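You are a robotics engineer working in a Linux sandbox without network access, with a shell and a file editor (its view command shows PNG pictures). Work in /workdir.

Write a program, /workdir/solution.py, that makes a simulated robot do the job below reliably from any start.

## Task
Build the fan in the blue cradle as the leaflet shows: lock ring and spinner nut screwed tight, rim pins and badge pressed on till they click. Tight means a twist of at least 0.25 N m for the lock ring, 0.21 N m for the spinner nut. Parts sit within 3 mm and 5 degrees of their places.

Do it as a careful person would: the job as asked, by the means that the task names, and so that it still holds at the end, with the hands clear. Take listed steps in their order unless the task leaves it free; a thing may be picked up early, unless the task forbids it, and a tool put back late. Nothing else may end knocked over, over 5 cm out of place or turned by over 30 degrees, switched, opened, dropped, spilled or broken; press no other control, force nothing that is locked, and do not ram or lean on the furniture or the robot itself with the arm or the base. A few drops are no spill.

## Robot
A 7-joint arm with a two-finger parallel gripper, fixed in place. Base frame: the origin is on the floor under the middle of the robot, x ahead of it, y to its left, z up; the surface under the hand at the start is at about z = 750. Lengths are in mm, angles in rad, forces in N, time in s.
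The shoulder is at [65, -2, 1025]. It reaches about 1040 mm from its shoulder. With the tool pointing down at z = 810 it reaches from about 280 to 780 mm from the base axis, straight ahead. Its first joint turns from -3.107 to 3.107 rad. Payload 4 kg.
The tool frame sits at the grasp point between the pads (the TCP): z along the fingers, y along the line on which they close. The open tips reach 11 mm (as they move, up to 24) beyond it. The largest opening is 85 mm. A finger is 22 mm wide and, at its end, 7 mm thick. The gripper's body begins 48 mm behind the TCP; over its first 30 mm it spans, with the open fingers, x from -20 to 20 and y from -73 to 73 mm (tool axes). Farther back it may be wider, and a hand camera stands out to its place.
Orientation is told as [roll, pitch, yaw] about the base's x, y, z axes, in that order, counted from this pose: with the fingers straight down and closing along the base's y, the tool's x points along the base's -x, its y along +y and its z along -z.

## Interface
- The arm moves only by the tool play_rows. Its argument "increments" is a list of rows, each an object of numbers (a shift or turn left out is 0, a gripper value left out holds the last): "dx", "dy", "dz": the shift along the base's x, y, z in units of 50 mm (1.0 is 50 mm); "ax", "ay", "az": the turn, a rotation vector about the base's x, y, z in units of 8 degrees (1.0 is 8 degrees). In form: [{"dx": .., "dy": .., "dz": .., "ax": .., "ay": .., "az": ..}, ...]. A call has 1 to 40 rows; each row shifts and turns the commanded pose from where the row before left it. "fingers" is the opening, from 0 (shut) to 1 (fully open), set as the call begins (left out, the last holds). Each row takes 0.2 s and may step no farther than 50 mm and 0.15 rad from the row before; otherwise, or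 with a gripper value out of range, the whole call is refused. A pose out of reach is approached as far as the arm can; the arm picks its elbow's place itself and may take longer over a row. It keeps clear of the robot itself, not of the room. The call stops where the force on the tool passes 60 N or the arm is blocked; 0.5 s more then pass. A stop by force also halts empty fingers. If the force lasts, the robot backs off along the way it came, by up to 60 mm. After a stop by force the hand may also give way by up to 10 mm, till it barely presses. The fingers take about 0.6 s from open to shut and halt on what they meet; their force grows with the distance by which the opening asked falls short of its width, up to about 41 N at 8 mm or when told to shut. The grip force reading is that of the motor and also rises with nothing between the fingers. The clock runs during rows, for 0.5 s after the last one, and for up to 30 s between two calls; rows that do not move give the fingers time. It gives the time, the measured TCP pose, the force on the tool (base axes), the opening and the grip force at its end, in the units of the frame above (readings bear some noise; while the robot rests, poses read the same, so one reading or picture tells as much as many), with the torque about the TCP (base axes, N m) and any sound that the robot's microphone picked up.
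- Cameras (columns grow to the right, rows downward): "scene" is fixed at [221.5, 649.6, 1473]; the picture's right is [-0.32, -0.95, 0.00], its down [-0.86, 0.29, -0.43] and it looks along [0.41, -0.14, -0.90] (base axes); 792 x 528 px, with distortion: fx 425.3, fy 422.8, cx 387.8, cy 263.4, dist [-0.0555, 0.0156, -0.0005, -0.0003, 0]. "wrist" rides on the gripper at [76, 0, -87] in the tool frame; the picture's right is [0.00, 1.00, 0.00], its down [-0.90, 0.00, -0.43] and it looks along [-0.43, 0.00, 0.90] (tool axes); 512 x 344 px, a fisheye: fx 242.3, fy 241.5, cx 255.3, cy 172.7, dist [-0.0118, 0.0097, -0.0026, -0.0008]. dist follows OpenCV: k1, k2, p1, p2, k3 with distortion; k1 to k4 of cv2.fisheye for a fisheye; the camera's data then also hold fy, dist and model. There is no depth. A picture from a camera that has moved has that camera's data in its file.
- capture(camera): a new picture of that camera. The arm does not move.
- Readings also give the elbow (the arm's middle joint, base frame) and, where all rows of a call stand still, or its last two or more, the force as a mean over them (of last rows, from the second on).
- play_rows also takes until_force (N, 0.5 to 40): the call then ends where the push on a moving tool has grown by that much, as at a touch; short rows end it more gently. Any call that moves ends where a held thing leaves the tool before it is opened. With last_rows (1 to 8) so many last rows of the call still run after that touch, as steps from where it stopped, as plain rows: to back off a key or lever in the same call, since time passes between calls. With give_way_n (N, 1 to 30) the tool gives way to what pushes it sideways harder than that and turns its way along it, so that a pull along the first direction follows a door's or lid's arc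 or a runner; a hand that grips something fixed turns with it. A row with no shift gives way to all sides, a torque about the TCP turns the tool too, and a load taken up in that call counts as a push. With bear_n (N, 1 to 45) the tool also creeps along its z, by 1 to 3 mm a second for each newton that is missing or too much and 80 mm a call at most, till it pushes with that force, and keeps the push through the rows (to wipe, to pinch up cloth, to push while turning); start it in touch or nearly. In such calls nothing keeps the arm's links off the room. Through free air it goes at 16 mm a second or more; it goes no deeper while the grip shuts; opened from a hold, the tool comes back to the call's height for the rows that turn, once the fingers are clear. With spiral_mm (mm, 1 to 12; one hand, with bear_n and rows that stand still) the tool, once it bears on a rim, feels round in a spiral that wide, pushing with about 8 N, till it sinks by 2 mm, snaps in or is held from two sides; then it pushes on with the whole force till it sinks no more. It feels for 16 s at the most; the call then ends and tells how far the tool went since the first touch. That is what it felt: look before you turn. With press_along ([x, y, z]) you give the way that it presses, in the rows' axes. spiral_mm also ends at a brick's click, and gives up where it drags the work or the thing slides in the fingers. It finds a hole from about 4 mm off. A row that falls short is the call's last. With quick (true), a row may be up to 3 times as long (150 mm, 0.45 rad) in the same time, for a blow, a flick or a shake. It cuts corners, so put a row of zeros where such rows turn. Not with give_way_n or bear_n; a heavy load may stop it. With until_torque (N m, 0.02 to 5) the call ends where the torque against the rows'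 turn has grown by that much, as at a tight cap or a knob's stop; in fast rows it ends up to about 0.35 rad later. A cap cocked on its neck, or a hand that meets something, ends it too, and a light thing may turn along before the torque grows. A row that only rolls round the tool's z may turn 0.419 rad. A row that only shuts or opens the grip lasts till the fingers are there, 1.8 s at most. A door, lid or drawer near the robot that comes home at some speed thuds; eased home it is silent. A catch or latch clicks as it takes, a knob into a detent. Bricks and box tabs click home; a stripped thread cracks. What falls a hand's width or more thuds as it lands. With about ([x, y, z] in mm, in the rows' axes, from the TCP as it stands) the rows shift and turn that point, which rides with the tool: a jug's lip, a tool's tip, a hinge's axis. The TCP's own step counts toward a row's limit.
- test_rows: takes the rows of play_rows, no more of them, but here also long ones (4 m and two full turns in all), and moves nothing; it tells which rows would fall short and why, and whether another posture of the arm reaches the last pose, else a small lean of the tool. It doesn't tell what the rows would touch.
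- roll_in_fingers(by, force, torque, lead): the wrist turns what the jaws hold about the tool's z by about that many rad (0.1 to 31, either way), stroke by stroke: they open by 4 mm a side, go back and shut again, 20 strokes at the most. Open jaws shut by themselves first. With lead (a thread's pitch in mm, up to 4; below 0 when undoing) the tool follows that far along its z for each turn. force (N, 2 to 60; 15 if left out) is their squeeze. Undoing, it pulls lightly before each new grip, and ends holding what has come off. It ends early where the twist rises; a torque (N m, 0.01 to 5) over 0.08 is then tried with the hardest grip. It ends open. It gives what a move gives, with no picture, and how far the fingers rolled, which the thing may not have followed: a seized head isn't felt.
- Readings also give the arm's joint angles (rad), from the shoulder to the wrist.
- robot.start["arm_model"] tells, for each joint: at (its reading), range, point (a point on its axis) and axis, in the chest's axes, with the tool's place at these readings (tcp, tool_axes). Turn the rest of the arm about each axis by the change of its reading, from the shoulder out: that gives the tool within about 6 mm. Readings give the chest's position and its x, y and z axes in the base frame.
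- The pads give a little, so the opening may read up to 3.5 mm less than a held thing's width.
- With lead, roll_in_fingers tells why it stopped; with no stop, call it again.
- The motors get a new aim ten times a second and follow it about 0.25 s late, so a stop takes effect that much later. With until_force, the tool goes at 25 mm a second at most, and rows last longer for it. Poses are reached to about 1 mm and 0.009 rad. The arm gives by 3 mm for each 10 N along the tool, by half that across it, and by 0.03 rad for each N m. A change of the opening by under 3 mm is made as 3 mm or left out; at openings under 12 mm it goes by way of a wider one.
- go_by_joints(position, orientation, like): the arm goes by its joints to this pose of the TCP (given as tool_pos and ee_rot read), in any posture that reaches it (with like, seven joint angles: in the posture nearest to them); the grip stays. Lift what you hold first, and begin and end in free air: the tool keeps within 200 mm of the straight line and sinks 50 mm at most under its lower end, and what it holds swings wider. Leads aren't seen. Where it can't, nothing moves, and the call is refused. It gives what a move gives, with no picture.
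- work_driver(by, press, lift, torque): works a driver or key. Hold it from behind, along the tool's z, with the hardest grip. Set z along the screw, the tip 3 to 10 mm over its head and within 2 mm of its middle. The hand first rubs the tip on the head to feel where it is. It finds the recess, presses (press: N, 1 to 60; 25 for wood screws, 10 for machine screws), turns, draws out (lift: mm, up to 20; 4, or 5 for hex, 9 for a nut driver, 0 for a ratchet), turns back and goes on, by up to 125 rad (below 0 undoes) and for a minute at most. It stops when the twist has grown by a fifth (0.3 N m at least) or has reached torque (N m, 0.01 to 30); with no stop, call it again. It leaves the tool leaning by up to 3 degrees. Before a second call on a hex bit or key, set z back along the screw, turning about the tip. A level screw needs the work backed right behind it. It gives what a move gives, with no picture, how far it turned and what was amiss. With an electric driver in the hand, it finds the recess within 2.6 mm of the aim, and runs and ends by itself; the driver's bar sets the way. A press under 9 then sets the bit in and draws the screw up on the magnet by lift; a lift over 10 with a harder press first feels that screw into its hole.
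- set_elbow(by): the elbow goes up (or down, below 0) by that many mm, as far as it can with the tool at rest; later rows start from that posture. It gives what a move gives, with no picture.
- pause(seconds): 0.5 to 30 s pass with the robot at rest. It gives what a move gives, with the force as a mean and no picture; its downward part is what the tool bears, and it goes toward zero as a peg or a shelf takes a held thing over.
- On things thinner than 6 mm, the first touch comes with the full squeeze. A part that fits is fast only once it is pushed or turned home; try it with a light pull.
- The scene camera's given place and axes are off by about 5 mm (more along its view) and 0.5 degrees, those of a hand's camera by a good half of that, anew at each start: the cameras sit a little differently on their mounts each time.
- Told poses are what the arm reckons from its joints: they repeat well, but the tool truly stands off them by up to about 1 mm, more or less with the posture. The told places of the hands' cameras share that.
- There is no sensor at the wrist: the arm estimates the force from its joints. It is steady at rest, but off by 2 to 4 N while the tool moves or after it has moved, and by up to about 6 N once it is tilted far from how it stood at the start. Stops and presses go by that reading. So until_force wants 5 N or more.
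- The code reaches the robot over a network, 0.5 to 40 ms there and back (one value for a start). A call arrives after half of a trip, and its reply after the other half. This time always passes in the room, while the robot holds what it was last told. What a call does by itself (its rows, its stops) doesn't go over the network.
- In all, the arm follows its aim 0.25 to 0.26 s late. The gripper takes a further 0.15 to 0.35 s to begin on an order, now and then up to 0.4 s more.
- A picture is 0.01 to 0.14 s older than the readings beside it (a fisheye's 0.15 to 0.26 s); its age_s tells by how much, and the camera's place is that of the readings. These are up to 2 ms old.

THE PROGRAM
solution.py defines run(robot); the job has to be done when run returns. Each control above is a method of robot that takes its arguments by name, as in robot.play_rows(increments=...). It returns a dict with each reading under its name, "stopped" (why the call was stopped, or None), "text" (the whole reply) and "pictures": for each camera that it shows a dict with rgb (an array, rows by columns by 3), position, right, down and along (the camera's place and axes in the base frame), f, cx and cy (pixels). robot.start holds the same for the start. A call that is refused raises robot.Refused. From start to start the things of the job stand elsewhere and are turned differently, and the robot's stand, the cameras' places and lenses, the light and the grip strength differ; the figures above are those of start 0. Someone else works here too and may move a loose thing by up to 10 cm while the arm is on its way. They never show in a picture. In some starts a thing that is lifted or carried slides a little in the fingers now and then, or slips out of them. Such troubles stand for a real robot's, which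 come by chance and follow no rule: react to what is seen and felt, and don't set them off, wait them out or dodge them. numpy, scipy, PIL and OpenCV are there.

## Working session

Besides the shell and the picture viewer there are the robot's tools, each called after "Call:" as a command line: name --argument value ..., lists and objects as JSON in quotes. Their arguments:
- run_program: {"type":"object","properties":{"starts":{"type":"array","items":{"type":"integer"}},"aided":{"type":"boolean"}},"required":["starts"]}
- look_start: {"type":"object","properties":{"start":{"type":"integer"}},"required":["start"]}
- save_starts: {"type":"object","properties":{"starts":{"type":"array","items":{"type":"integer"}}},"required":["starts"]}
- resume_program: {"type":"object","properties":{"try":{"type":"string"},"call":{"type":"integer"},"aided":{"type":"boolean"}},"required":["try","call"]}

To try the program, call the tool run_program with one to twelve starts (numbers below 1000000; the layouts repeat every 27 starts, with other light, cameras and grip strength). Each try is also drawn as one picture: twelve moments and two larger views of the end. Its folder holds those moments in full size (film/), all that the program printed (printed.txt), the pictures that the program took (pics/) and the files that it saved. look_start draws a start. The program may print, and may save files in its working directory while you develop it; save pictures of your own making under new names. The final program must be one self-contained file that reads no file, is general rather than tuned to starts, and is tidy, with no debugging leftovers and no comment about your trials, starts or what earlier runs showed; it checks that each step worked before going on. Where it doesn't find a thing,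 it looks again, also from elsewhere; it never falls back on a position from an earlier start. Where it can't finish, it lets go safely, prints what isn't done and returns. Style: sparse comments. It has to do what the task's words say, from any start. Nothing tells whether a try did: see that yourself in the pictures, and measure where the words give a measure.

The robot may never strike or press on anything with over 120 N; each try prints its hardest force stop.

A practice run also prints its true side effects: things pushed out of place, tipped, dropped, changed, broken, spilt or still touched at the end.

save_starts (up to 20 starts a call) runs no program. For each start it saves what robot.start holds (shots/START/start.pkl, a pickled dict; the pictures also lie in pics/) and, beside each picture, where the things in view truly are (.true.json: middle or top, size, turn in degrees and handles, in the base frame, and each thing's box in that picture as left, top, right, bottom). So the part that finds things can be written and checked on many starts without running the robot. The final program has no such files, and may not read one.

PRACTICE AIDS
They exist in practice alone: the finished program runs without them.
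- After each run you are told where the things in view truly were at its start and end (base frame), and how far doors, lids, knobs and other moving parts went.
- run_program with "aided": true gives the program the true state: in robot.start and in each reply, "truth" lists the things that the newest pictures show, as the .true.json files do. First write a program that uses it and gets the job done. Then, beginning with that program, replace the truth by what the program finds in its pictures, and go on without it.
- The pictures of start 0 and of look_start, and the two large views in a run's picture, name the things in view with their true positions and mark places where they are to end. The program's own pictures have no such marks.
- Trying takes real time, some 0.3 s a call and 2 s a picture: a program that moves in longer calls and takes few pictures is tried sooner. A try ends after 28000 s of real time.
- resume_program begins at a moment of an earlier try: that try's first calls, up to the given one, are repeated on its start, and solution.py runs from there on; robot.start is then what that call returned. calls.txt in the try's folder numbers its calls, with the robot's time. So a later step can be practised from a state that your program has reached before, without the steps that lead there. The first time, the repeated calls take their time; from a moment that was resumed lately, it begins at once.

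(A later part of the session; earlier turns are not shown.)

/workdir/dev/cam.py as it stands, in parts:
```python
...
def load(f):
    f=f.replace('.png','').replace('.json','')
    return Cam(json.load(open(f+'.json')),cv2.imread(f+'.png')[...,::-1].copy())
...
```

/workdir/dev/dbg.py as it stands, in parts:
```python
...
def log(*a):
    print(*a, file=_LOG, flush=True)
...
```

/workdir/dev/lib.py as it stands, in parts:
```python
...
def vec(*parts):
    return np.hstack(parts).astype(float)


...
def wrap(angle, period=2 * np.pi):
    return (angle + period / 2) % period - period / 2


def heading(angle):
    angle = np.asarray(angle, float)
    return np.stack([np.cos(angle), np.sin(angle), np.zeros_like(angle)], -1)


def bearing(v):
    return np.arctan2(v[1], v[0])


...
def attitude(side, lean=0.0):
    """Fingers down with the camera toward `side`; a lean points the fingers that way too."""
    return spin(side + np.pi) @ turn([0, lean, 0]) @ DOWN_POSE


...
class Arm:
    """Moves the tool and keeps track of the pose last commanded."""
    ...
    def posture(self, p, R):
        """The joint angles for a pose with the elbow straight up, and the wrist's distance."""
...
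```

```bash
cd /workdir && grep -n "" runs/049_start14/log.txt | sed -n 60,150p | cut -c1-260; cat dev/spy2.py dev/x11.py dev/build.sh dev/sum.sh
```

```text
60:  #69 play1  t123.6 p[413.8, 87.8, 793.5] f[-1.3, -1.8, -5.4] m[-0.49, -0.27, 0.26] q[1.1, 1.3, 0.7] w22.3 g0.1 
61:  #70 play8 {'until_force': 7} t125.7 p[413.1, 88.0, 772.2] f[-1.4, -1.2, -4.9] m[-0.45, -0.1, 0.33] q[1.1, 1.3, 0.7] w22.3 g0.1 
62:  #71 play1 {'fingers': 0.0} t126.8 p[413.2, 88.3, 772.4] f[-1.22, -0.55, -4.54] m[-0.53, -0.1, 0.19] q[1.1, 1.3, 0.7] w0.0 g32.6 
63:rack_pin(rim pin@[-62.6  73.3   6.5]y-107t90) TROUBLE the rim pin was not gripped
64:  #73 play1 {'fingers': 0.16} t128.9 p[413.1, 88.2, 772.3] f[-1.29, -0.97, -5.88] m[-0.56, -0.07, 0.16] q[1.1, 1.3, 0.7] w14.0 g0.1 
65:  #74 play1 {'fingers': 0.26} t130.0 p[413.1, 88.2, 772.3] f[-1.36, -1.01, -6.14] m[-0.53, -0.09, 0.18] q[1.1, 1.3, 0.7] w22.1 g0.0 
66:  #75 play1  t130.7 p[413.1, 88.2, 772.4] f[-1.36, -1.0, -6.13] m[-0.55, -0.08, 0.17] q[1.1, 1.3, 0.7] w22.1 g0.0 
67:  #76 play5 {'until_force': 12} t132.2 p[413.6, 88.1, 791.9] f[-1.5, -1.5, -5.7] m[-0.6, -0.15, -0.07] q[1.1, 1.3, 0.7] w22.1 g0.0 
68:  #77 play5 {'until_force': 12} t133.7 p[413.2, 88.0, 812.2] f[-2.9, -0.1, -5.4] m[-0.68, -0.05, 0.14] q[1.1, 1.2, 0.8] w22.1 g0.1 
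69:  #78 play1 {'fingers': 1.0} t135.2 p[413.2, 88.0, 811.9] f[-2.59, -0.59, -5.04] m[-0.63, -0.15, 0.19] q[1.1, 1.3, 0.8] w85.1 g0.1 
70:  #79 play24  t140.5 p[377.7, 76.2, 959.6] f[-1.4, -3.0, -2.2] m[0.36, -0.29, 0.11] q[1.2, -0.0, 0.6] w85.1 g0.1 
71:  #82 play15  t145.0 p[383.9, 39.3, 958.5] f[-0.4, -0.9, -0.4] m[0.3, 0.09, -0.16] q[1.5, -0.5, 1.3] w85.1 g0.2 
72:search(rim pin 1 rim pin@[-63.4  73.1   6.4]y-107t90) -> (rim pin@[-62.1  67.3   6.5]y-93t90) [0.5s]
73:seek(rim pin@[-63.4  73.1   6.4]y-107t90) -> None [0.6s]
74:recover() -> None [0.6s]
75:plan(rim pin@[-50.6 149.7   6.5]y-175t90 (grip(side -175 lean 64 cost 0.0))) -> None [0.0s]
76:plan_move(rim pin@[-50.6 149.7   6.5]y-175t90 ()) -> (grip(side 5 lean 0 cost 0.0) ([ -8.2 209.5   6.5])) [0.3s]
77:  #85 play1 {'fingers': 0.26} t148.2 p[383.9, 39.3, 958.5] f[-0.44, -1.06, -0.45] m[0.34, 0.09, -0.15] q[1.5, -0.5, 1.3] w21.6 g0.0 
78:  #86 play14  t151.8 p[423.9, 139.8, 815.7] f[-0.4, 0.3, -3.9] m[0.13, 0.02, -0.03] q[2.9, -0.7, 2.4] w21.6 g0.0 
79:  #87 set_ {'by': 80} t153.0 p[424.7, 139.8, 815.6] f[-0.5, 0.4, -0.4] m[-0.07, -0.15, -0.07] q[3.1, -0.6, 2.6] w21.6 g0.1 out of reach, approached as far as the arm can: row 1
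80:  seen rim pin@[-51.1 148.6   6.5]y-174t90 q1.00 moved [-0.43 -1.14]
81:plan_move(rim pin@[-51.1 148.6   6.5]y-174t90 ()) -> (grip(side 6 lean 0 cost 0.0) ([ -8.2 209.5   6.5])) [0.4s]
82:  #90 play1  t155.2 p[423.9, 139.3, 797.4] f[-1.7, 0.0, -1.3] m[0.16, -0.28, 0.02] q[3.1, -0.6, 2.6] w21.6 g0.0 
83:  #91 play8 {'until_force': 7} t157.3 p[423.7, 139.0, 776.1] f[-0.4, -0.7, -2.6] m[0.21, -0.03, 0.12] q[3.0, -0.8, 2.4] w21.6 g0.0 
84:  #92 play1 {'fingers': 0.0} t158.6 p[423.7, 138.8, 775.9] f[-0.95, -0.82, -1.85] m[0.21, -0.18, 0.08] q[3.0, -0.8, 2.4] w12.9 g42.6 
85:  #93 play3  t159.7 p[423.7, 138.3, 816.2] f[-0.3, 0.3, -1.5] m[0.1, 0.01, -0.19] q[2.9, -0.7, 2.3] w12.9 g43.0 
86:  #94 play8  t161.9 p[434.0, 142.3, 1079.7] f[-2.2, 0.0, -1.4] m[0.05, -0.29, -0.01] q[2.6, -0.4, 1.8] w12.9 g42.5 
87:  #95 go_by_joints REFUSED it found no way there; nothing moved
88:  #97 play2  t163.9 p[433.7, 142.3, 1080.1] f[-0.8, -0.6, -1.7] m[0.18, -0.12, 0.0] q[2.6, -0.4, 1.8] w12.9 g43.0 
89:  #98 go_by_joints REFUSED it found no way there; nothing moved
90:Traceback (most recent call last):
91:  File "solution.py", line 1452, in attempt
92:    step(*details)
93:    ~~~~^^^^^^^^^^
94:  File "solution.py", line 1569, in g
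95:    try: r = f(self, *a, **k)
96:             ~^^^^^^^^^^^^^^^
97:  File "solution.py", line 1288, in rack_pin
98:    p, R = self.fetch(pin, standing_grip, goals, ignore=[self.rack])
99:           ~~~~~~~~~~^^^^^^^^^^^^^^^^^^^^^^^^^^^^^^^^^^^^^^^^^^^^^^^
100:  File "solution.py", line 1146, in fetch
101:    if not thing.loose or good_grips is racked_grips or not self.move(thing, good_grips):
102:                                                            ~~~~~~~~~^^^^^^^^^^^^^^^^^^^
103:  File "solution.py", line 1137, in move
104:    self.put_down(*goal)
105:    ~~~~~~~~~~~~~^^^^^^^
106:  File "solution.py", line 1569, in g
107:    try: r = f(self, *a, **k)
108:             ~^^^^^^^^^^^^^^^
109:  File "solution.py", line 1119, in put_down
110:    self.travel(*tool_for(self.hold, p + 20 * UP, R))
111:    ~~~~~~~~~~~^^^^^^^^^^^^^^^^^^^^^^^^^^^^^^^^^^^^^^
112:  File "solution.py", line 785, in travel
113:    self.unwind()
114:    ~~~~~~~~~~~^^
115:  File "solution.py", line 777, in unwind
116:    arm.note(self.robot.go_by_joints(position=p.tolist(), orientation=[0, 0, float(wrap(side + np.pi))],
117:             ~~~~~~~~~~~~~~~~~~~~~~~^^^^^^^^^^^^^^^^^^^^^^^^^^^^^^^^^^^^^^^^^^^^^^^^^^^^^^^^^^^^^^^^^^^^
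118:                                     like=arm.posture(p, R)[0].tolist()))
119:                                     ^^^^^^^^^^^^^^^^^^^^^^^^^^^^^^^^^^^
120:  File "solution.py", line 1494, in call
121:    try: r = f(**k)
122:             ~^^^^^
125:           ~~~~~~~~~~~~^^
128:Refused: it found no way there; nothing moved
129:
130:During handling of the above exception, another exception occurred:
131:
132:Traceback (most recent call last):
133:  File "solution.py", line 1644, in run
134:    job.survey(); job.rack_pins()
135:                  ~~~~~~~~~~~~~^^
136:  File "solution.py", line 1297, in rack_pins
137:    self.attempt(self.rack_pin, pin)
138:    ~~~~~~~~~~~~^^^^^^^^^^^^^^^^^^^^
139:  File "solution.py", line 1622, in attempt
140:    if step.__name__ == 'rack_pin': return _attempt(self, step, *a)
141:                                           ~~~~~~~~^^^^^^^^^^^^^^^^
142:  File "solution.py", line 1454, in attempt
143:    self.recover()
144:    ~~~~~~~~~~~~^^
145:  File "solution.py", line 1569, in g
146:    try: r = f(self, *a, **k)
147:             ~^^^^^^^^^^^^^^^
148:  File "solution.py", line 1441, in recover
149:    self.lay_down()
150:    ~~~~~~~~~~~~~^^
TRUE = {'fan motor': MOTOR, 'dished rear guard': REAR_GUARD, 'shaft collar': COLLAR, 'small impeller': IMPELLER, 'small front guard': FRONT_GUARD,
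        'lock ring': RING, 'spinner nut': NUT, 'centre badge': BADGE, 'rim pin': PIN, 'leaflet': LEAFLET}
_J = [None]
def rel(p): c = _J[0].cradle; return ((p - c.p) @ c.R).round(1) if c else p
def _show(x):
    if isinstance(x, Thing): return f'{x.kind.name}@{rel(x.p)}y{x.yaw / DEG:.0f}t{x.tilt / DEG:.0f}'
    if isinstance(x, Kind): return x.name
    if isinstance(x, Grip): return f'grip(side {bearing(x.R[:, 0]) / DEG:.0f} lean {np.arccos(-x.R[2, 2].clip(-1, 1)) / DEG:.0f} cost {x.cost:.1f})'
    if isinstance(x, (tuple, list)): return '(' + ' '.join(filter(None, map(_show, x[:8]))) + ')' if len(x) < 14 else ''
    if isinstance(x, np.ndarray): return str(rel(x) if x.shape == (3,) and x[2] > 700 else x) if x.ndim == 1 else ''
    if isinstance(x, (float, np.floating)): return f'{x:.2f}'
    return str(x) if isinstance(x, (str, int, bool, np.bool_)) or x is None else ''
def trace(cls, *names):
    for name in names:
        def wrap_(f, name=name):
            @functools.wraps(f)
            def g(self, *a, **k):
                _J[0] = self; t = _time.process_time(); args = _show(a)
                try: r = f(self, *a, **k)
                except Trouble as e:
                    log(f'{name}{args} TROUBLE {e}'); raise
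                log(f'{name}{args} -> {_show(r)} [{_time.process_time() - t:.1f}s]'); return r
            return g
        if hasattr(cls, name): setattr(cls, name, wrap_(getattr(cls, name)))
trace(Job, 'find_cradle', 'search', 'seek', 'plan', 'plan_move', 'put_down', 'recover', 'lower', 'inspect', 'press')
_recognise, _fit = recognise, fit
def recognise(views, kind, spot, yaw, *a):
    q, t = _recognise(views, kind, spot, yaw, *a)
    if len(views) == 1 and norm(views[0].eye - spot) < 280:
        log(f'  seen {_show(t)} q{q:.2f} moved {(t.middle - spot)[:2]}'); snap(views[0], [(kind.pieces, t.p, t.R)], kind.name)
    return q, t
def fit(views, pieces, p, R, slack, *a, **k):
    p2, R2, q = _fit(views, pieces, p, R, slack, *a, **k)
    name = [n for n, kd in _KINDS.items() if kd.pieces and any(x is y for x in pieces for y in kd.pieces)]
    ax = k.get('axes', a[1] if len(a) > 1 else _J[0].cradle.R)
    log(f'  fit {name[0] if name else ""} at {rel(p2)} d{(p2 - p) @ ax} r{rotvec(R2 @ R.T) @ ax / DEG} q{q:.2f} -> s{_shot[0] + 1}'); snap(views[0], [(pieces, p2, R2)], 'fit ' + (name[0] if name else ''))
    return p2, R2, q
def truth_near(job, p, r=30):
    for t in job.robot.truth or []:
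        if norm(vec(t['centre']) - p) < r: log('   TRUTH', t['name'], rel(vec(t['centre'])), t['yaw'], t['tilt'], t['foot_top_z'])
def slip(self):
    p, R = self.held_pose(); k = self.held.kind
    c = p + R @ vec((-6.3, 4.6) if k is IMPELLER else (0, 0), 0 if k is PIN else k.height / 2)
    ts = [t for t in self.robot.truth or [] if TRUE.get(t['name']) is k]
    if ts:
        t = min(ts, key=lambda t: norm(vec(t['centre']) - c)); d = (vec(t['centre']) - c) @ self.arm.R * ([0, 0, 1] if k is IMPELLER else [1, 1, .3] if k is REAR_GUARD else 1)
        log(f"   HOLD {k.name} truth-believed (tool) {d.round(1)} tilt {t['tilt']} vs {np.arccos(R[2, 2].clip(-1, 1)) / DEG:.0f}", 'SLID' if norm(d) > 2.5 else '')
_check = Job.check_hold
def check_hold(self, *a):
    p = self.held_pose()[0]; r = _check(self, *a)
    log(f'   check_hold {self.held.kind.name} -> {r} changed {norm(self.held_pose()[0] - p):.1f}', 'ADOPTED' if len(a) > 1 and norm(self.held_pose()[0] - p) > 1.9 else ''); slip(self); return r
Job.check_hold = check_hold
Job.bias = lambda self, lug: (slip(self), 0)[1]
_press = Job.press
def press(self, tip, p, limit, idle, *w):
    arm = self.arm; out = self.outward(p); out = unit(out) if norm(out) > .5 else vec(1, 0, 0); ax = np.array([out, np.cross(UP, out), UP]); rows = []; move = Arm.play
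    def note(): rows.append('%.1f,%.1f,%.1f:%.0f,%.0f,%.0f' % (*ax @ (arm.p + arm.R @ tip - p), *ax @ arm.force))
    def spy(*a, **k): r = move(*a, **k); note(); return r
    note(); Arm.play = spy
    try: return _press(self, tip, p, limit, idle, *w)
    finally: Arm.play = move; log(f'   PRESS idle {idle:.0f}', ' '.join(rows))
Job.press = press
_release = Job.release
def release(self, *a):
    if self.held.kind is PIN and self.robot.truth:
        p = self.held_pose()[0]; ts = [t for t in self.robot.truth if t['name'] == 'rim pin' and norm(vec(t['centre']) - p) < 6 and t['tilt'] < 20]
        if ts and p[2] < 790: log('   GAP', ts[0]['centre'][2] - 766, round(p[2] - 766, 1), round(self.arm.force[2], 1))
    return _release(self, *a)
Job.release = release
_attempt = Job.attempt
def attempt(self, step, *a):
    if step.__name__ == 'rack_pin': return _attempt(self, step, *a)
    name = step.__name__ + ''.join(_show(x).replace(' ', '') for x in a) + (str(7 - len(self.lugs)) if step.__name__ == 'fit_pin' else '')
    log('>> STEP', name, 't', self.robot.last['time']); r = _attempt(self, step, *a)
    if not r: checkpoint(self, name)
    return r
Job.attempt = attempt
trace(Job, 'rack_pin', 'fit_motor', 'put_on', 'confirm', 'sits', 'screw_on', 'fit_pin', 'fit_badge', 'clear_way', 'survey', 'lay_down')
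def finish(job):
    if job.robot.truth and job.foot is not None:
        job.look()
        for t in job.robot.truth:
            if t['name'] != 'leaflet': log('   END', t['name'], rel(vec(t['centre'])), t['yaw'], t['tilt'])
def run(robot):
    job = Job(Spy(robot))
    try:
        job.build()
    except Exception:
        log(_tb.format_exc()); print(_tb.format_exc())
    finish(job)
#!/bin/bash
# usage: build.sh [experiment.py ...]
cd /workdir
cat src/*.py > dev/lib.py
if [ -n "$1" ]; then cat src/*.py dev/dbg.py "$@" > solution.py; else cp dev/lib.py solution.py; fi
python -m py_compile solution.py
#!/bin/bash
# one summary per run folder
for d in /workdir/runs/$1*; do echo "=== $(basename $d): $(tail -1 $d/printed.txt | cut -c1-200)"; grep -E "TROUBLE|SLID|ADOPTED|Error|REFUSED|heard: [^s]|^seek|^(sits|press|lower).*-> False|left the| slid " $d/log.txt | grep -v "^rack_pin.*cannot be reached" | sed -E 's/ +/ /g; s/\[ /[/g; s/\. / /g; s/ \]/]/g; s/ m\[[^]]*\]//; s/truth-believed \(tool\)//' | cut -c1-${2:-170} | uniq -c | sed -E 's/^ +1 //' | head -${3:-14}; done
```

```bash
cd /workdir && cat dev/dbg.py && cat dev/x13.py && python - <<'E'
import pickle,glob
s=pickle.load(open(sorted(glob.glob('shots/*/start.pkl'))[0],'rb'))
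print(s['arm_model'])
E
ls runs/049_start14; sed -n 90,100p runs/049_start14/calls.txt | cut -c1-400
```

```text
# ==== dev helpers
import pickle as _pk, time as _time, json as _json, os as _os, traceback as _tb
np.set_printoptions(precision=2, suppress=True, linewidth=200)
_LOG = open('log.txt', 'w')
def log(*a):
    print(*a, file=_LOG, flush=True)
def dump(name, obj):
    _pk.dump(obj, open(name + '.pkl', 'wb'))
_KEYS = ('time', 'tool_pos', 'ee_rot', 'force', 'wrist_torque', 'width', 'grip_force', 'joint angles', 'elbow', 'chest position', 'chest axes', 'truth')
class Spy:
    def __init__(self, robot, n=0):
        self._r, self.n, self.start, self.Refused = robot, n, robot.start, robot.Refused
        self.truth = robot.start.get('truth'); self.last = robot.start
    def __getattr__(self, name):
        f = getattr(self._r, name)
        def call(**k):
            self.n += 1
            try: r = f(**k)
            except self.Refused as e:
                log(f'  #{self.n} {name} REFUSED {e}'); raise
            if r.get('truth'): self.truth = r['truth']
            if 'tool_pos' in r: self.last = r
            extra = [l for l in r['text'].split('\n') if l.split(':')[0] not in _KEYS and not l.startswith(('mean force', 'picture', 'wrist', 'scene', 'joints allow'))]
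            opts = {a: (round(b, 2) if isinstance(b, float) else b) for a, b in k.items() if a not in ('increments', 'like', 'position', 'orientation')}
            if name != 'capture' and (name != 'pause' or extra):
                log(f"  #{self.n} {name[:4]}{len(k.get('increments', ''))or''} {opts or ''} t{r.get('time')} p{r.get('tool_pos')} f{r.get('mean force', r.get('force'))} m{r.get('wrist_torque')} q{[round(x, 1) for x in r.get('joint angles', [])[:3]]} w{r.get('width')} g{r.get('grip_force')}", ' | '.join(extra)[:400])
            return r
        return call
_KINDS = {k.name: k for k in list(globals().values()) if isinstance(k, Kind)}
class _P(_pk.Pickler):
    def persistent_id(self, o):
        if isinstance(o, Kind): return o.name
        if isinstance(o, Spy): return '@robot'
class _U(_pk.Unpickler):
    def persistent_load(self, i): return self.robot if i == '@robot' else _KINDS[i]
    def find_class(self, m, n): return globals()[n] if n in globals() and isinstance(globals()[n], type) else super().find_class(m, n)
def _flat(o, seen):
    if isinstance(o, Kind): return ('@kind', o.name)
    if isinstance(o, Spy): return ('@robot',)
    if isinstance(o, View): return None
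    if type(o).__name__ in globals() and hasattr(o, '__dict__') and not isinstance(o, np.ndarray):
        if id(o) not in seen:
            seen[id(o)] = None; seen[id(o)] = (type(o).__name__, {k: _flat(v, seen) for k, v in o.__dict__.items()})
        return ('@obj', id(o))
    if isinstance(o, list): return [_flat(v, seen) for v in o]
    if isinstance(o, dict): return {k: _flat(v, seen) for k, v in o.items() if k not in ('pictures',) and not isinstance(k, Kind)}
    return o
def checkpoint(job, name):
    seen = {}; root = _flat(job, seen)
    dump('ck_' + name, (root, seen, job.robot.n, job.robot.last['time'])); log(f'== checkpoint {name} call {job.robot.n} t={job.robot.last["time"]}')
def restore(robot, folder, name):
    root, seen, n, t = _pk.load(open(f'/workdir/runs/{folder}/ck_{name}.pkl', 'rb'))
    spy = Spy(robot, n); objs = {i: object.__new__(globals()[c]) for i, (c, _) in seen.items()}
    def un(o):
        if isinstance(o, tuple) and o and isinstance(o[0], str):
            if o[0] == '@kind': return _KINDS[o[1]]
            if o[0] == '@robot': return spy
            if o[0] == '@obj': return objs[o[1]]
        if isinstance(o, list): return [un(v) for v in o]
        if isinstance(o, dict): return {k: un(v) for k, v in o.items()}
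        return o
    for i, (c, d) in seen.items(): objs[i].__dict__.update(un(d))
    log('restored', name, n, t, robot.start.get('time'))
    return un(root)
_shot = [0]
def snap(view, items, tag, scale=2):
    im = cv2.resize(np.clip(view.rgb[..., ::-1], 0, 255).astype(np.uint8), None, fx=scale, fy=scale, interpolation=cv2.INTER_CUBIC)
    for pieces, p, R in items:
        m = edge_matches(view, pieces, p, R, 2)
        for a, b in zip(view.project(m[:, :3] @ R.T + p), m):
            ok = b[7] > .5 and abs((a - b[3:5]) @ b[5:7]) < .9
            cv2.circle(im, tuple(np.round(((a + .5) * scale - .5) * 8).astype(int)), 6, (0, 0, 255) if ok else (255, 0, 255), -1, cv2.LINE_AA, 3)
    _shot[0] += 1
    cv2.imwrite(f's{_shot[0]:02d}_{tag.replace(" ", "_")}.jpg', im)
def run(robot):
    job = Job(Spy(robot))
    try:
        job.survey(); job.rack_pins()
    except Exception:
        log(_tb.format_exc()); print(_tb.format_exc())
{'at': [1.22574, 0.32655, -0.02443, 1.52036, 0.00838, 1.29469, 1.89072], 'range': [[-3.05433, 3.05433], [-2.19911, 2.19911], [-3.05433, 3.05433], [0.03491, 2.53073], [-3.05433, 3.05433], [-2.04204, 2.04204], [-3.05433, 3.05433]], 'point': [[60.0, 0.0, -128.4], [65.1, -1.8, 0.0], [93.9, 59.5, 199.3], [110.6, 125.0, 398.6], [167.6, 317.4, 341.9], [199.5, 414.3, 313.0], [199.3, 414.4, 145.6]], 'axis': [[0.0, 0.0, 1.0], [-0.9411, 0.3382, 0.0], [-0.1085, -0.3018, -0.9472], [-0.9486, 0.3163, 0.0078], [-0.3023, -0.9135, 0.2724], [-0.9494, 0.3142, -0.0001], [-0.0002, -0.0002, 1.0]], 'slides': [False, False, False, False, False, False, False], 'tcp': [199.4, 414.4, 3.5], 'tool_axes': [[-1.0, -0.0004, -0.0002], [-0.0004, 1.0, 0.0002], [0.0002, 0.0002, -1.0]]}
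calls.txt
film
film.png
log.txt
pics
printed.txt
s01_rim_pin.jpg
s02_fit_rim_pin.jpg
s03_fit_rack.jpg
s04_fit_rim_pin.jpg
s05_rim_pin.jpg
s06_rim_pin.jpg
solution.py
90 155.2 s play_rows
91 157.3 s play_rows
92 158.6 s play_rows
93 159.7 s play_rows
94 161.9 s play_rows
95 162.9 s pause
96 163.9 s play_rows
```

```bash
cd /workdir && grep -n "" runs/049_start14/log.txt | sed -n 25,62p | cut -c1-240; cat src/d_parts.py
```

```text
25:search(lock ring 1) -> (lock ring@[118.4  23.8   0. ]y0t0) [0.4s]
26:search(spinner nut 1) -> (spinner nut@[ 221.  -457.4    0. ]y0t0) [0.3s]
27:search(shaft collar 1) -> (shaft collar@[ -53.8 -135.7    0. ]y0t0) [0.4s]
28:search(rim pin 6) -> (rim pin@[123.2 108.2   6.5]y15t90 rim pin@[-62.6  73.3   6.5]y-107t90 rim pin@[ 89.1 158.6   6.5]y-221t90 rim pin@[  21.7 -144.3    6.5]y-259t90 rim pin@[-50.6 149.7   6.5]y-175t90 rim pin@[186.   26.7   6.5]y-182t9
29:survey() -> None [12.6s]
30:plan(rim pin@[  21.7 -144.3    6.5]y-259t90 (grip(side 101 lean 64 cost 0.0))) -> (grip(side 101 lean 64 cost 0.0) ([-170.  -51.   16.])) [0.1s]
31:  #43 play1 {'fingers': 0.26} t79.6 p[398.6, -98.6, 915.3] f[-0.63, 0.15, -3.91] m[-0.15, -0.06, -0.04] q[0.5, 0.2, 0.6] w22.3 g0.0 
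32:  #44 play38  t88.5 p[494.7, -180.8, 812.8] f[-0.6, -0.2, 3.5] m[-0.16, -0.36, -0.18] q[-0.9, 1.4, -0.4] w22.3 g0.0 
33:  #45 set_ {'by': 80} t90.1 p[495.0, -180.7, 812.9] f[-2.1, -1.0, 2.7] m[-0.01, -0.36, -0.2] q[-0.7, 1.3, 0.0] w22.3 g0.1 out of reach, approached as far as the arm can: row 1
34:  seen rim pin@[  22.9 -143.6    6.5]y-258t90 q0.92 moved [1.25 0.68]
35:plan(rim pin@[  22.9 -143.6    6.5]y-258t90 (grip(side 102 lean 64 cost 0.0))) -> (grip(side 102 lean 64 cost 0.0) ([-170.  -51.   16.])) [0.1s]
36:  #48 play1  t92.0 p[496.5, -180.7, 793.4] f[-1.5, 1.2, 2.9] m[-0.24, -0.24, -0.14] q[-0.8, 1.4, -0.0] w22.3 g0.0 
37:  #49 play8 {'until_force': 7} t94.1 p[496.2, -180.1, 772.0] f[-2.1, -1.5, 3.8] m[-0.11, -0.26, -0.22] q[-0.8, 1.4, -0.0] w22.3 g0.0 
38:  #50 play1 {'fingers': 0.0} t95.2 p[496.1, -180.1, 771.9] f[-2.28, -1.4, 3.85] m[-0.13, -0.26, -0.21] q[-0.8, 1.4, -0.0] w12.9 g42.3 
39:  #51 play3  t97.1 p[496.5, -180.2, 811.2] f[-0.1, -1.3, 0.7] m[0.22, -0.15, -0.14] q[-0.8, 1.3, -0.1] w12.9 g42.9 
40:  fit rim pin at [  22.9 -143.5   46. ] d[ 0.21 -0.29  0.18] r[-0.38 -0.59 -0.93] q0.76 -> s2
41:   check_hold rim pin -> True changed 0.4 
42:   HOLD rim pin truth-believed (tool) [-0.   0.7  0. ] tilt 90 vs 91 
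43:  #54 play26  t103.8 p[313.9, -66.0, 818.6] f[-0.3, 0.6, 0.9] m[0.08, -0.07, 0.14] q[0.3, 0.7, 0.8] w12.9 g42.3 
44:  #55 set_ {'by': 80} t105.3 p[313.8, -65.7, 818.7] f[-0.2, -0.8, -1.0] m[0.33, -0.03, -0.18] q[0.0, 0.6, 0.4] w12.9 g42.6 out of reach, approached as far as the arm can: row 1
45:  fit rack at [-169.3    0.3    0.5] d[0.66 0.34 0.52] r[0. 0. 0.] q0.99 -> s3
46:  #58 play1  t107.0 p[314.0, -64.7, 806.4] f[-1.6, 0.0, 0.4] m[0.04, -0.25, 0.03] q[0.0, 0.7, 0.4] w12.9 g42.6 
47:  #59 play14 {'until_force': 5} t110.3 p[314.0, -64.9, 793.0] f[-1.0, 2.5, 2.4] m[-0.3, -0.14, 0.19] q[0.0, 0.7, 0.4] w12.9 g42.6 stopped in row 14: the force on the tool changed by as much as was asked; the commanded pose now lies on th
48:lower([-169.3  -50.7   16.5] 11 3 5) -> True [0.0s]
49:   GAP 1.0 0.6 2.4
50:  #60 play1 {'fingers': 0.16} t111.5 p[314.0, -64.9, 793.0] f[-0.66, 2.76, 1.82] m[-0.34, -0.1, 0.22] q[0.0, 0.7, 0.4] w14.5 g0.0 
51:  #61 play1 {'fingers': 0.26} t112.4 p[314.0, -64.9, 793.0] f[-0.63, 2.86, 1.54] m[-0.33, -0.09, 0.21] q[0.0, 0.7, 0.4] w22.3 g0.0 
52:  #62 play3  t113.5 p[314.5, -64.9, 832.8] f[-0.3, 0.1, -0.2] m[0.13, -0.15, -0.17] q[0.0, 0.6, 0.4] w22.3 g0.1 
53:  fit rim pin at [-169.4  -50.2   15.9] d[ 0.64  0.81 -0.12] r[0. 0. 0.] q0.98 -> s4
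54:rack_pin(rim pin@[  21.7 -144.3    6.5]y-259t90) -> None [0.5s]
55:plan(rim pin@[-62.6  73.3   6.5]y-107t90 (grip(side -107 lean 64 cost 0.0))) -> (grip(side -107 lean 64 cost 0.0) ([-170.   17.   16.])) [0.1s]
56:  #65 play25  t120.1 p[414.1, 87.9, 811.5] f[-3.1, -1.0, -5.6] m[-0.53, -0.26, 0.41] q[1.2, 1.4, 1.1] w22.3 g0.1 
57:  #66 set_ {'by': 80} t121.6 p[414.3, 87.7, 812.0] f[-3.4, -1.2, -6.3] m[-0.51, -0.2, 0.45] q[1.1, 1.2, 0.7] w22.3 g0.1 
58:  seen rim pin@[-62.5  72.8   6.5]y-107t90 q0.86 moved [ 0.14 -0.48]
59:plan(rim pin@[-62.5  72.8   6.5]y-107t90 (grip(side -107 lean 64 cost 0.0))) -> (grip(side -107 lean 64 cost 0.0) ([-170.   17.   16.])) [0.1s]
60:  #69 play1  t123.6 p[413.8, 87.8, 793.5] f[-1.3, -1.8, -5.4] m[-0.49, -0.27, 0.26] q[1.1, 1.3, 0.7] w22.3 g0.1 
61:  #70 play8 {'until_force': 7} t125.7 p[413.1, 88.0, 772.2] f[-1.4, -1.2, -4.9] m[-0.45, -0.1, 0.33] q[1.1, 1.3, 0.7] w22.3 g0.1 
62:  #71 play1 {'fingers': 0.0} t126.8 p[413.2, 88.3, 772.4] f[-1.22, -0.55, -4.54] m[-0.53, -0.1, 0.19] q[1.1, 1.3, 0.7] w0.0 g32.6 


# ---------------------------------------------------------------- the parts

PALE, BLACK, GOLD, RUST, HOLE = (1, -0.3, 0), (0.3, -1, -0.8), (1, 0, -0.6), (1, 0, -0.3), (-1, -0.3, 0)
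SIXTH = np.pi / 3
LUG_CIRCLE = 114.0


def sixfold(points, mix, **options):
    return [Piece(points @ spin(i * SIXTH).T, mix, **options) for i in range(6)]


def drum(radius, low, high):
    return radius, radius, radius, low, high


class Kind:
    """A sort of thing.

    pieces: its outlines; bulk: rounded prisms that hold it; marks: its colours as seen from above;
    period: the turn after which it looks the same, if it is not round; pinch: width, height and opening.
    """

    def __init__(self, name, pieces, bulk, marks=(), period=0, pinch=(0, 0, 0)):
        self.name, self.pieces, self.bulk, self.marks = name, pieces, np.array(bulk, float), marks
        self.turns = np.arange(0, max(period, 1), 4) * DEG
        self.width, self.level, self.opening = pinch
        self.radius = np.hypot(*(self.bulk[:, :2] - self.bulk[:, 2:3]).T).max() + self.bulk[:, 2].max()
        self.height = self.bulk[:, 4].max()
        self.middle = self.bulk[0, 3:].mean()
        self.skin = np.vstack([rounded(x, y, r, np.linspace(low, high, int(high - low) // 25 + 2))
                               for x, y, r, low, high in bulk])


MOTOR = Kind(
    "motor",
    [Piece(rounded(27.8, 24.8, 7.8, (0, 60)), (0.6, -1, -0.5)),
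     Piece(rings((18.3, 60), (18.3, 63.2), count=6), (1, 1, 1), solid=False, keep=lambda p, n: p[:, 2] < 62),
     Piece(rings((13.6, 63), (13.6, 79)), (1, 1, 1), solid=False, keep=lambda p, n: p[:, 2] > 70, weight=0.4),
     Piece(rings((4, 79), (4, 126), count=12), None)],
    [(28, 25, 7, 0, 60), drum(14, 60, 79), drum(4, 79, 126)],
    [("dark", around(np.vstack([patch((21, 26), (-18, 18), 60), patch((-20, 20), (20, 23), 60)]), 2), True),
     ("white", disc(7, 12, 75), True)], 180, (27.5, 65, 50))
REAR_GUARD = Kind(
    "rear guard",
    [Piece(rings((36, 0), (36, 4)), BLACK, solid=False),
     Piece(rings((18.2, 1.7), count=6), (-0.3, 1, 0.8), solid=False, weight=2),
     Piece(rings((105.7, 31.5), (105.7, 39.7), count=72), BLACK),
     *sixfold(block((105, 121.8), (-10.6, 10.6), (31.5, 43.5)), BLACK, weight=2)],
    [drum(60, 0, 12), drum(100, 10, 32), drum(122, 31, 41)],
    [("dark", disc(101, 105, 36), True), ("dark", disc(22, 34, 4), True), ("dark", disc(0, 12, 4), False),
     ("dark", around(patch((108, 120), (-8, 8), 40), 6), True)], 60, (6, 30, 26))
RING = Kind(
    "lock ring",
    [Piece(rings((24.5, 0), (24.5, 14)), PALE), Piece(rings((14.05, 14)), HOLE, solid=False)],
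    [drum(25, 0, 14)],
    [("white", disc(16, 22, 14), True), ("white", disc(33, 39, 7), False), ("white", disc(0, 4, 14), False)],
    pinch=(49, 2.5, 66))
COLLAR = Kind(
    "shaft collar",
    [Piece(rings((8.7, 10)), GOLD, solid=False), Piece(rings((4.2, 10)), HOLE, solid=False),
     Piece(rings((8.8, 0), (8.8, 10)), BLACK, solid=False, keep=lambda p, n: p[:, 2] < 1, weight=0.4)],
    [drum(9, 0, 10)],
    [("yellow", disc(5, 8, 10), True), ("yellow", disc(13, 18, 7), False)], pinch=(17.5, 2, 30))
BLADE = np.array([(x, y, 11.7 + 0.2 * y - 0.04 * x) for x, y in (
    (33, 24), (49, 46.5), (60, 50.7), (70, 46.5), (79.5, 36), (86, 20), (87.5, 4.5), (82.5, -13.5), (72, -24.5),
    (58, -27), (41, -22))])
IMPELLER = Kind(
    "impeller",
    [Piece(rings((20.9, 21.8)), RUST, solid=False), Piece(rings((4.2, 21.8)), HOLE, solid=False, weight=3),
     *[Piece(BLADE @ spin(2 * i * SIXTH).T, RUST, solid=False, keep=lambda p, n: norm(p[:, :2]) > 44, weight=0.2)
       for i in range(3)]],
    [drum(90, 0, 22)],
    [("orange", disc(8, 19, 22), True), ("orange", around(patch((50, 78), (-16, 38), 12), 3), True),
     ("orange", around(patch((50, 78), (-9, 9), 12) @ spin(-71 * DEG), 3), False)], 120, (41.5, 12.5, 50))
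NUT = Kind(
    "spinner nut", [Piece(rings((14.4, 0), (14.4, 18.3), (11.5, 22)), BLACK)], [drum(15, 0, 22)],
    [("dark", disc(0, 11, 14), True), ("dark", disc(22, 28, 7), False)], pinch=(29.5, 5, 44))
FRONT_GUARD = Kind(
    "front guard",
    [Piece(rings((21.8, 42), (21.8, 57.3)), BLACK), Piece(rings((6.5, 57), (6.5, 64), count=12), None),
     Piece(rings((105.3, 0), (105.3, 8), count=72), BLACK, solid=False, keep=lambda p, n: p[:, 2] < 1, weight=0.3),
     *sixfold(block((108, 122), (-7.5, 7.5), (4,)), (1, 0, 0), solid=False, weight=2,
              keep=lambda p, n: norm(p[:, :2]) > 111),
     *sixfold(rings((2.65, 4), count=16) + vec(LUG_CIRCLE, 0, 0), (-1, 0, 0), solid=False, weight=2)],
    [drum(122, 0, 4), drum(105.5, 0, 20), drum(92, 20, 36), drum(66, 36, 44), drum(22, 42, 64)],
    [("dark", disc(101, 105, 4), True), ("dark", disc(9, 19, 57), True),
     ("bench", around(patch((109, 120), (-5, 5), 4), 6), False)], 60, (43.5, 46, 64))
PIN = Kind(
    "rim pin",
    [Piece(rings((6.4, 0), (6.4, 10.9), count=24), GOLD),
     Piece(rings((2.4, 0), (2.4, -9.2), (1.3, -10.7), count=12), GOLD, weight=2)],
    [drum(6.5, 0, 11), drum(2.5, -11, 0)],
    [("yellow", disc(0, 5, 7), True), ("yellow", disc(19, 24, 7), False)], pinch=(13, 1.8, 22))
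BADGE = Kind(
    "badge",
    [Piece(rings((20.8, 0), (20.8, 9.8), (19.8, 11)), GOLD),
     Piece(rings((13.2, 11)), (1, 0.5, 0), solid=False), Piece(rings((14.8, 11)), (-1, -0.5, 0), solid=False)],
    [drum(21, 0, 11)],
    [("yellow", disc(0, 18, 11), True), ("yellow", disc(26, 32, 7), False)], pinch=(41.5, 2, 58))
PARTS = {IMPELLER: 1, REAR_GUARD: 1, FRONT_GUARD: 1, MOTOR: 1, BADGE: 1, RING: 1, NUT: 1, COLLAR: 1, PIN: 6}

RACK_AT = vec(-170, 0, 0)
RACK_HOLES = [vec(0, 34 * (i - 2.5), 16) for i in range(6)]
RACK = Kind(
    "rack",
    [Piece(rounded(15.15, 100.1, 5, (16,)), (0, -0.5, 1), solid=False),
     *[Piece(rings((2.4, 0), count=16) + hole, (0, 0, -1), solid=False, weight=3) for hole in RACK_HOLES]],
    [(15.2, 100.2, 5, 0, 16)])
CRADLE = Kind(
    "cradle",
    [Piece(block((-37.35, 37.35), (-40.35, 40.35), (10, 36)), (-1, 0, 1)),
     Piece(rounded(60, 65, 10.7, (0, 10)), PALE, solid=False, keep=lambda p, n: p[:, 2] > 5)],
    [(60, 65, 10, 0, 10), (55, 60, 6, 10, 14), (37.5, 40.5, 1, 10, 36)],
    [("blue", around(np.vstack([patch((29, 35), (-36, 36), 36), patch((-33, 33), (32, 38), 36)]), 2), True),
     ("blue", patch((-11, 11), (-95, 95), 16) + RACK_AT, True), ("white", around(patch((-50, 50), (50, 60), 10), 2), True)],
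    360)
LEAFLET = Kind(
    "leaflet", [], [(100, 215, 1, 0, 300)],
    [("white", patch((4, 14), (-200, 200), 10), True), ("bench", patch((-20, -8), (-200, 200), 0), True),
     ("bench", np.vstack([patch((0, 16), (230, 250), 0), patch((0, 16), (-250, -230), 0)]), True)])
FAN = Kind("fan", [], [drum(60, 0, 82), drum(124, 80, 130), drum(92, 130, 146), drum(66, 146, 180)])


class Thing:
    def __init__(self, kind, p, R):
        self.kind, self.p, self.R = kind, p, R
        self.loose = kind in PARTS

    @property
    def middle(self):
        return self.p + self.kind.middle * self.R[:, 2]

    @property
    def yaw(self):
        return bearing(self.R[:, 1]) - np.pi / 2

    @property
    def tilt(self):
        return np.arccos(np.clip(self.R[2, 2], -1, 1))

    def distance(self, points):
        local = ((points - self.p) @ self.R)[:, None]
        half, radius, (low, high) = self.kind.bulk[:, :2], self.kind.bulk[:, 2], self.kind.bulk[:, 3:].T
        q = np.abs(local[..., :2]) - half + radius[:, None]
        aside = norm(np.maximum(q, 0)) + np.minimum(q.max(-1), 0) - radius
        above = np.maximum(low - local[..., 2], local[..., 2] - high)
        return (np.hypot(np.maximum(aside, 0), np.maximum(above, 0)) + np.minimum(np.maximum(aside, above), 0)).min(1)


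def resting(kind, spot, yaw, tilt=0.0):
    """The pose of a thing on the bench with its middle over `spot` and its foot tipped toward `yaw`."""
    R = spin(yaw) @ turn([0, -tilt, 0])
    return vec((spot - kind.middle * R[:, 2])[:2], BENCH - (kind.skin @ R[2]).min()), R


def fit_resting(views, kind, spot, yaw, tilt=0.0):
    """Fits a thing that lies on the bench; gives the fit's quality and the thing."""
    def pose(x):
        return resting(kind, spot + vec(x[:2], 0), yaw + x[2], tilt + x[3])

    slack = [4, 4, 0.2 * (len(kind.turns) > 1 or np.sin(tilt) > 0.02), 0.12 * (abs(wrap(tilt, np.pi / 2)) > 0.02)]
    x, quality = solve(lambda x: [(view, kind.pieces, *pose(x)) for view in views], slack, (6, 4, 3, 2, 2))
    return quality, Thing(kind, *pose(x))


def recognise(views, kind, spot, yaw, propped=False):
    """The best of the ways in which a thing may lie at a spot; a pin may be propped up on a neighbour."""
    def worth(found):
        quality, thing = found
        if kind is not PIN:
            return quality
        return quality + np.mean([view.overlap(kind.pieces, thing.p, thing.R, "yellow") for view in views])

    def best(stances):
        return max((fit_resting(views, kind, spot, *stance) for stance in stances), key=worth)

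    if kind is not PIN:
        return best([(yaw + a * DEG,) for a in ((-12, 0, 12, 78, 90, 102) if kind is MOTOR else (0,))])
    flat = best([(a * DEG, np.pi / 2) for a in range(0, 360, 30)])
    yaw = flat[1].yaw
    raised = best([(yaw, np.pi)] + [(yaw + a, 115 * DEG) for a in (-0.3, 0, 0.3) if propped])
    return raised if worth(raised) > worth(flat) + 0.08 and raised[1].tilt > 100 * DEG else flat


def loft(*sections):
    """Points on a solid given by rectangles (x0, x1, y0, y1, z)."""
    points = []
    for a, b in zip(sections, sections[1:]):
        for x0, x1, y0, y1, z in np.linspace(a, b, int(abs(a[4] - b[4])) // 12 + 2):
            xs, ys = np.linspace(x0, x1, int(x1 - x0) // 7 + 2), np.linspace(y0, y1, int(y1 - y0) // 12 + 2)
            points += [block(xs, (y0, y1), (z,)), block((x0, x1), ys, (z,))]
    return np.unique(np.vstack(points), axis=0)


HAND_BODY = np.vstack([
    loft((-20, 20, -20, 20, -48), (-28, 28, -34, 34, -78)), loft((66, 97, -17, 17, -79), (40, 99, -20, 20, -120)),
    loft((35, 82, -46, 46, -132), (35, 82, -46, 46, -167)), loft((-59, -30, -21, 21, -79), (-59, -30, -21, 21, -121)),
    rings(*((39 if z > -160 else 50, z) for z in range(-85, -370, -25)), count=16)])


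@functools.lru_cache(maxsize=None)
def hand_skin(width):
    """Points all over the hand, in tool axes."""
    gap, tip = width / 2, tip_reach(width)
    finger = loft((-11, 11, gap, gap + 8, tip), (-11, 11, gap, gap + 13, tip - 12), (-11, 11, gap, gap + 15, tip - 37),
                  (-20, 20, gap + 1, gap + 31, tip - 42), (-20, 20, 15, 58 + 0.35 * gap, -66), (-20, 20, 15, 60, -85))
    return np.vstack([finger, finger * [1, -1, 1], HAND_BODY])


def pinch(spot, side, lean, width):
    """The tool's pose with the pads' lowest edge at `spot`, shut on something that wide."""
    R = attitude(side, lean)
    edge = vec(-np.clip(lean / 0.06, -9, 9), 0, tip_reach(width))
    return spot - R @ edge + UP * (11 - abs(edge[0])) * abs(np.sin(lean)), R
```

```bash
cd /workdir && ls shots | tr '\n' ' '; python - <<'E'
import json,glob
for f in glob.glob('shots/14/pics/*.true.json'):
    t=json.load(open(f))
    for x in (t if isinstance(t,list) else t['things']):
        print(f[-20:], {k:x[k] for k in x if k in('name','centre','yaw','tilt','turn','middle','size')})
E
ls runs/049_start14/pics | head -40
```

```text
0 1 10 11 12 13 14 15 16 17 18 19 2 20 21 22 23 24 25 26 27 28 29 3 30 31 32 33 34 35 36 37 38 39 4 5 6 7 8 9 /000_wrist.true.json {'name': 'fan motor', 'centre': [617.0, -374.0, 813.0], 'size': [56.0, 50.0, 126.0], 'yaw': -163.0, 'tilt': 0}
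/000_wrist.true.json {'name': 'dished rear guard', 'centre': [363.0, 330.0, 772.0], 'size': [246.0, 225.0, 44.0], 'yaw': -150.0, 'tilt': 0}
/000_wrist.true.json {'name': 'shaft collar', 'centre': [416.0, -146.0, 755.0], 'size': [18.0, 17.0, 10.0], 'yaw': 25.0, 'tilt': 0}
/000_wrist.true.json {'name': 'small impeller', 'centre': [713.0, 228.0, 761.0], 'size': [162.0, 164.0, 22.0], 'yaw': -70.0, 'tilt': 0}
/000_wrist.true.json {'name': 'small front guard', 'centre': [372.0, -339.0, 782.0], 'size': [244.0, 219.0, 64.0], 'yaw': 164.0, 'tilt': 0}
/000_wrist.true.json {'name': 'lock ring', 'centre': [589.0, 14.0, 757.0], 'size': [50.0, 50.0, 14.0], 'yaw': 85.0, 'tilt': 0}
/000_wrist.true.json {'name': 'spinner nut', 'centre': [688.0, -468.0, 761.0], 'size': [30.0, 29.0, 22.0], 'yaw': 126.0, 'tilt': 0}
/000_wrist.true.json {'name': 'centre badge', 'centre': [577.0, 452.0, 755.0], 'size': [42.0, 40.0, 11.0], 'yaw': -130.0, 'tilt': 0}
/000_wrist.true.json {'name': 'rim pin', 'centre': [559.0, 148.0, 756.0], 'size': [13.0, 13.0, 22.0], 'yaw': 138.0, 'tilt': 90}
/000_wrist.true.json {'name': 'rim pin', 'centre': [420.0, 139.0, 756.0], 'size': [13.0, 13.0, 22.0], 'yaw': -175.0, 'tilt': 90}
/000_wrist.true.json {'name': 'rim pin', 'centre': [491.0, -154.0, 756.0], 'size': [13.0, 13.0, 22.0], 'yaw': 102.0, 'tilt': 90}
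/000_wrist.true.json {'name': 'rim pin', 'centre': [408.0, 63.0, 756.0], 'size': [13.0, 13.0, 22.0], 'yaw': -106.0, 'tilt': 90}
/000_wrist.true.json {'name': 'rim pin', 'centre': [656.0, 16.0, 756.0], 'size': [13.0, 13.0, 22.0], 'yaw': 179.0, 'tilt': 90}
/000_wrist.true.json {'name': 'rim pin', 'centre': [593.0, 97.0, 756.0], 'size': [13.0, 13.0, 22.0], 'yaw': 14.0, 'tilt': 90}
/000_wrist.true.json {'name': 'leaflet', 'centre': [790.0, -163.0, 883.0], 'size': [420.0, 193.0, 265.0], 'yaw': -92.0, 'tilt': 0}
/000_scene.true.json {'name': 'fan motor', 'centre': [617.0, -374.0, 813.0], 'size': [56.0, 50.0, 126.0], 'yaw': -163.0, 'tilt': 0}
/000_scene.true.json {'name': 'dished rear guard', 'centre': [363.0, 330.0, 772.0], 'size': [246.0, 225.0, 44.0], 'yaw': -150.0, 'tilt': 0}
/000_scene.true.json {'name': 'shaft collar', 'centre': [416.0, -146.0, 755.0], 'size': [18.0, 17.0, 10.0], 'yaw': 25.0, 'tilt': 0}
/000_scene.true.json {'name': 'small impeller', 'centre': [713.0, 228.0, 761.0], 'size': [162.0, 164.0, 22.0], 'yaw': -70.0, 'tilt': 0}
/000_scene.true.json {'name': 'small front guard', 'centre': [372.0, -339.0, 782.0], 'size': [244.0, 219.0, 64.0], 'yaw': 164.0, 'tilt': 0}
/000_scene.true.json {'name': 'lock ring', 'centre': [589.0, 14.0, 757.0], 'size': [50.0, 50.0, 14.0], 'yaw': 85.0, 'tilt': 0}
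/000_scene.true.json {'name': 'spinner nut', 'centre': [688.0, -468.0, 761.0], 'size': [30.0, 29.0, 22.0], 'yaw': 126.0, 'tilt': 0}
/000_scene.true.json {'name': 'centre badge', 'centre': [577.0, 452.0, 755.0], 'size': [42.0, 40.0, 11.0], 'yaw': -130.0, 'tilt': 0}
/000_scene.true.json {'name': 'rim pin', 'centre': [559.0, 148.0, 756.0], 'size': [13.0, 13.0, 22.0], 'yaw': 138.0, 'tilt': 90}
/000_scene.true.json {'name': 'rim pin', 'centre': [420.0, 139.0, 756.0], 'size': [13.0, 13.0, 22.0], 'yaw': -175.0, 'tilt': 90}
/000_scene.true.json {'name': 'rim pin', 'centre': [491.0, -154.0, 756.0], 'size': [13.0, 13.0, 22.0], 'yaw': 102.0, 'tilt': 90}
/000_scene.true.json {'name': 'rim pin', 'centre': [408.0, 63.0, 756.0], 'size': [13.0, 13.0, 22.0], 'yaw': -106.0, 'tilt': 90}
/000_scene.true.json {'name': 'rim pin', 'centre': [656.0, 16.0, 756.0], 'size': [13.0, 13.0, 22.0], 'yaw': 179.0, 'tilt': 90}
/000_scene.true.json {'name': 'rim pin', 'centre': [593.0, 97.0, 756.0], 'size': [13.0, 13.0, 22.0], 'yaw': 14.0, 'tilt': 90}
/000_scene.true.json {'name': 'leaflet', 'centre': [790.0, -163.0, 883.0], 'size': [420.0, 193.0, 265.0], 'yaw': -92.0, 'tilt': 0}
000_scene.json
000_scene.png
000_wrist.json
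000_wrist.png
005_wrist.json
005_wrist.png
010_wrist.json
010_wrist.png
015_wrist.json
015_wrist.png
019_wrist.json
019_wrist.png
023_wrist.json
023_wrist.png
028_wrist.json
028_wrist.png
033_wrist.json
033_wrist.png
037_wrist.json
037_wrist.png
041_wrist.json
041_wrist.png
046_wrist.json
046_wrist.png
049_wrist.json
049_wrist.png
053_wrist.json
053_wrist.png
060_wrist.json
060_wrist.png
067_wrist.json
067_wrist.png
072_wrist.json
072_wrist.png
080_wrist.json
080_wrist.png
085_wrist.json
085_wrist.png
101_wrist.json
101_wrist.png
```

View /workdir/runs/049_start14/s05_rim_pin.jpg

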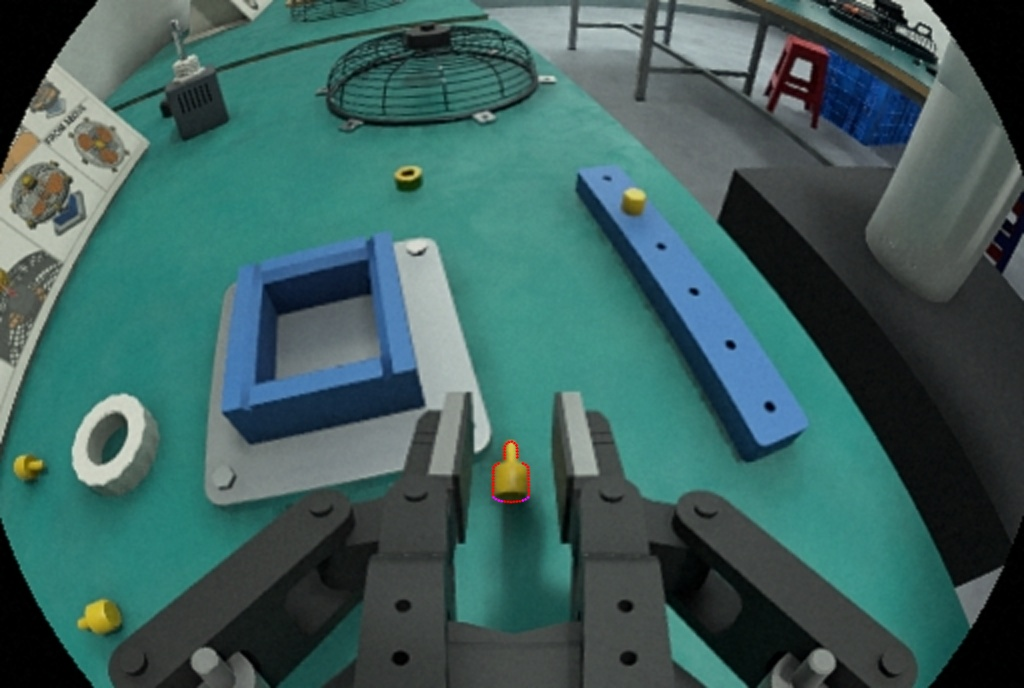

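```bash
cd /workdir && cat > dev/x14.py <<'E'
def run(robot):
    log(robot.start['text'])
    s = dict(robot.start); m = _pk.load(open('/workdir/shots/14/start.pkl', 'rb'))
    robot.start.setdefault('arm_model', m['arm_model'])
    arm = Arm(robot); q0 = vec(arm.reply['joint angles'])
    side = bearing(arm.p - arm.shoulder)
    log('q', q0, 'ideal', arm.posture(arm.p, arm.R))
    for r, z, lean in ((400, 1080, 0), (400, 1040, 0), (400, 1000, 0), (360, 1040, 0), (330, 1040, 0), (450, 1080, 0), (500, 1000, 0)):
        p, R = vec(arm.shoulder[:2], z) + r * heading(side), attitude(side, lean)
        like = arm.posture(p, R)[0]
        try:
            rep = robot.go_by_joints(position=p.tolist(), orientation=[0, 0, float(wrap(side + np.pi))], like=like.tolist())
            log(r, z, like, rep['text']); break
        except robot.Refused as e: log(r, z, like, 'REFUSED', e)
E
dev/build.sh dev/x14.py
```

```text
(no output)
```

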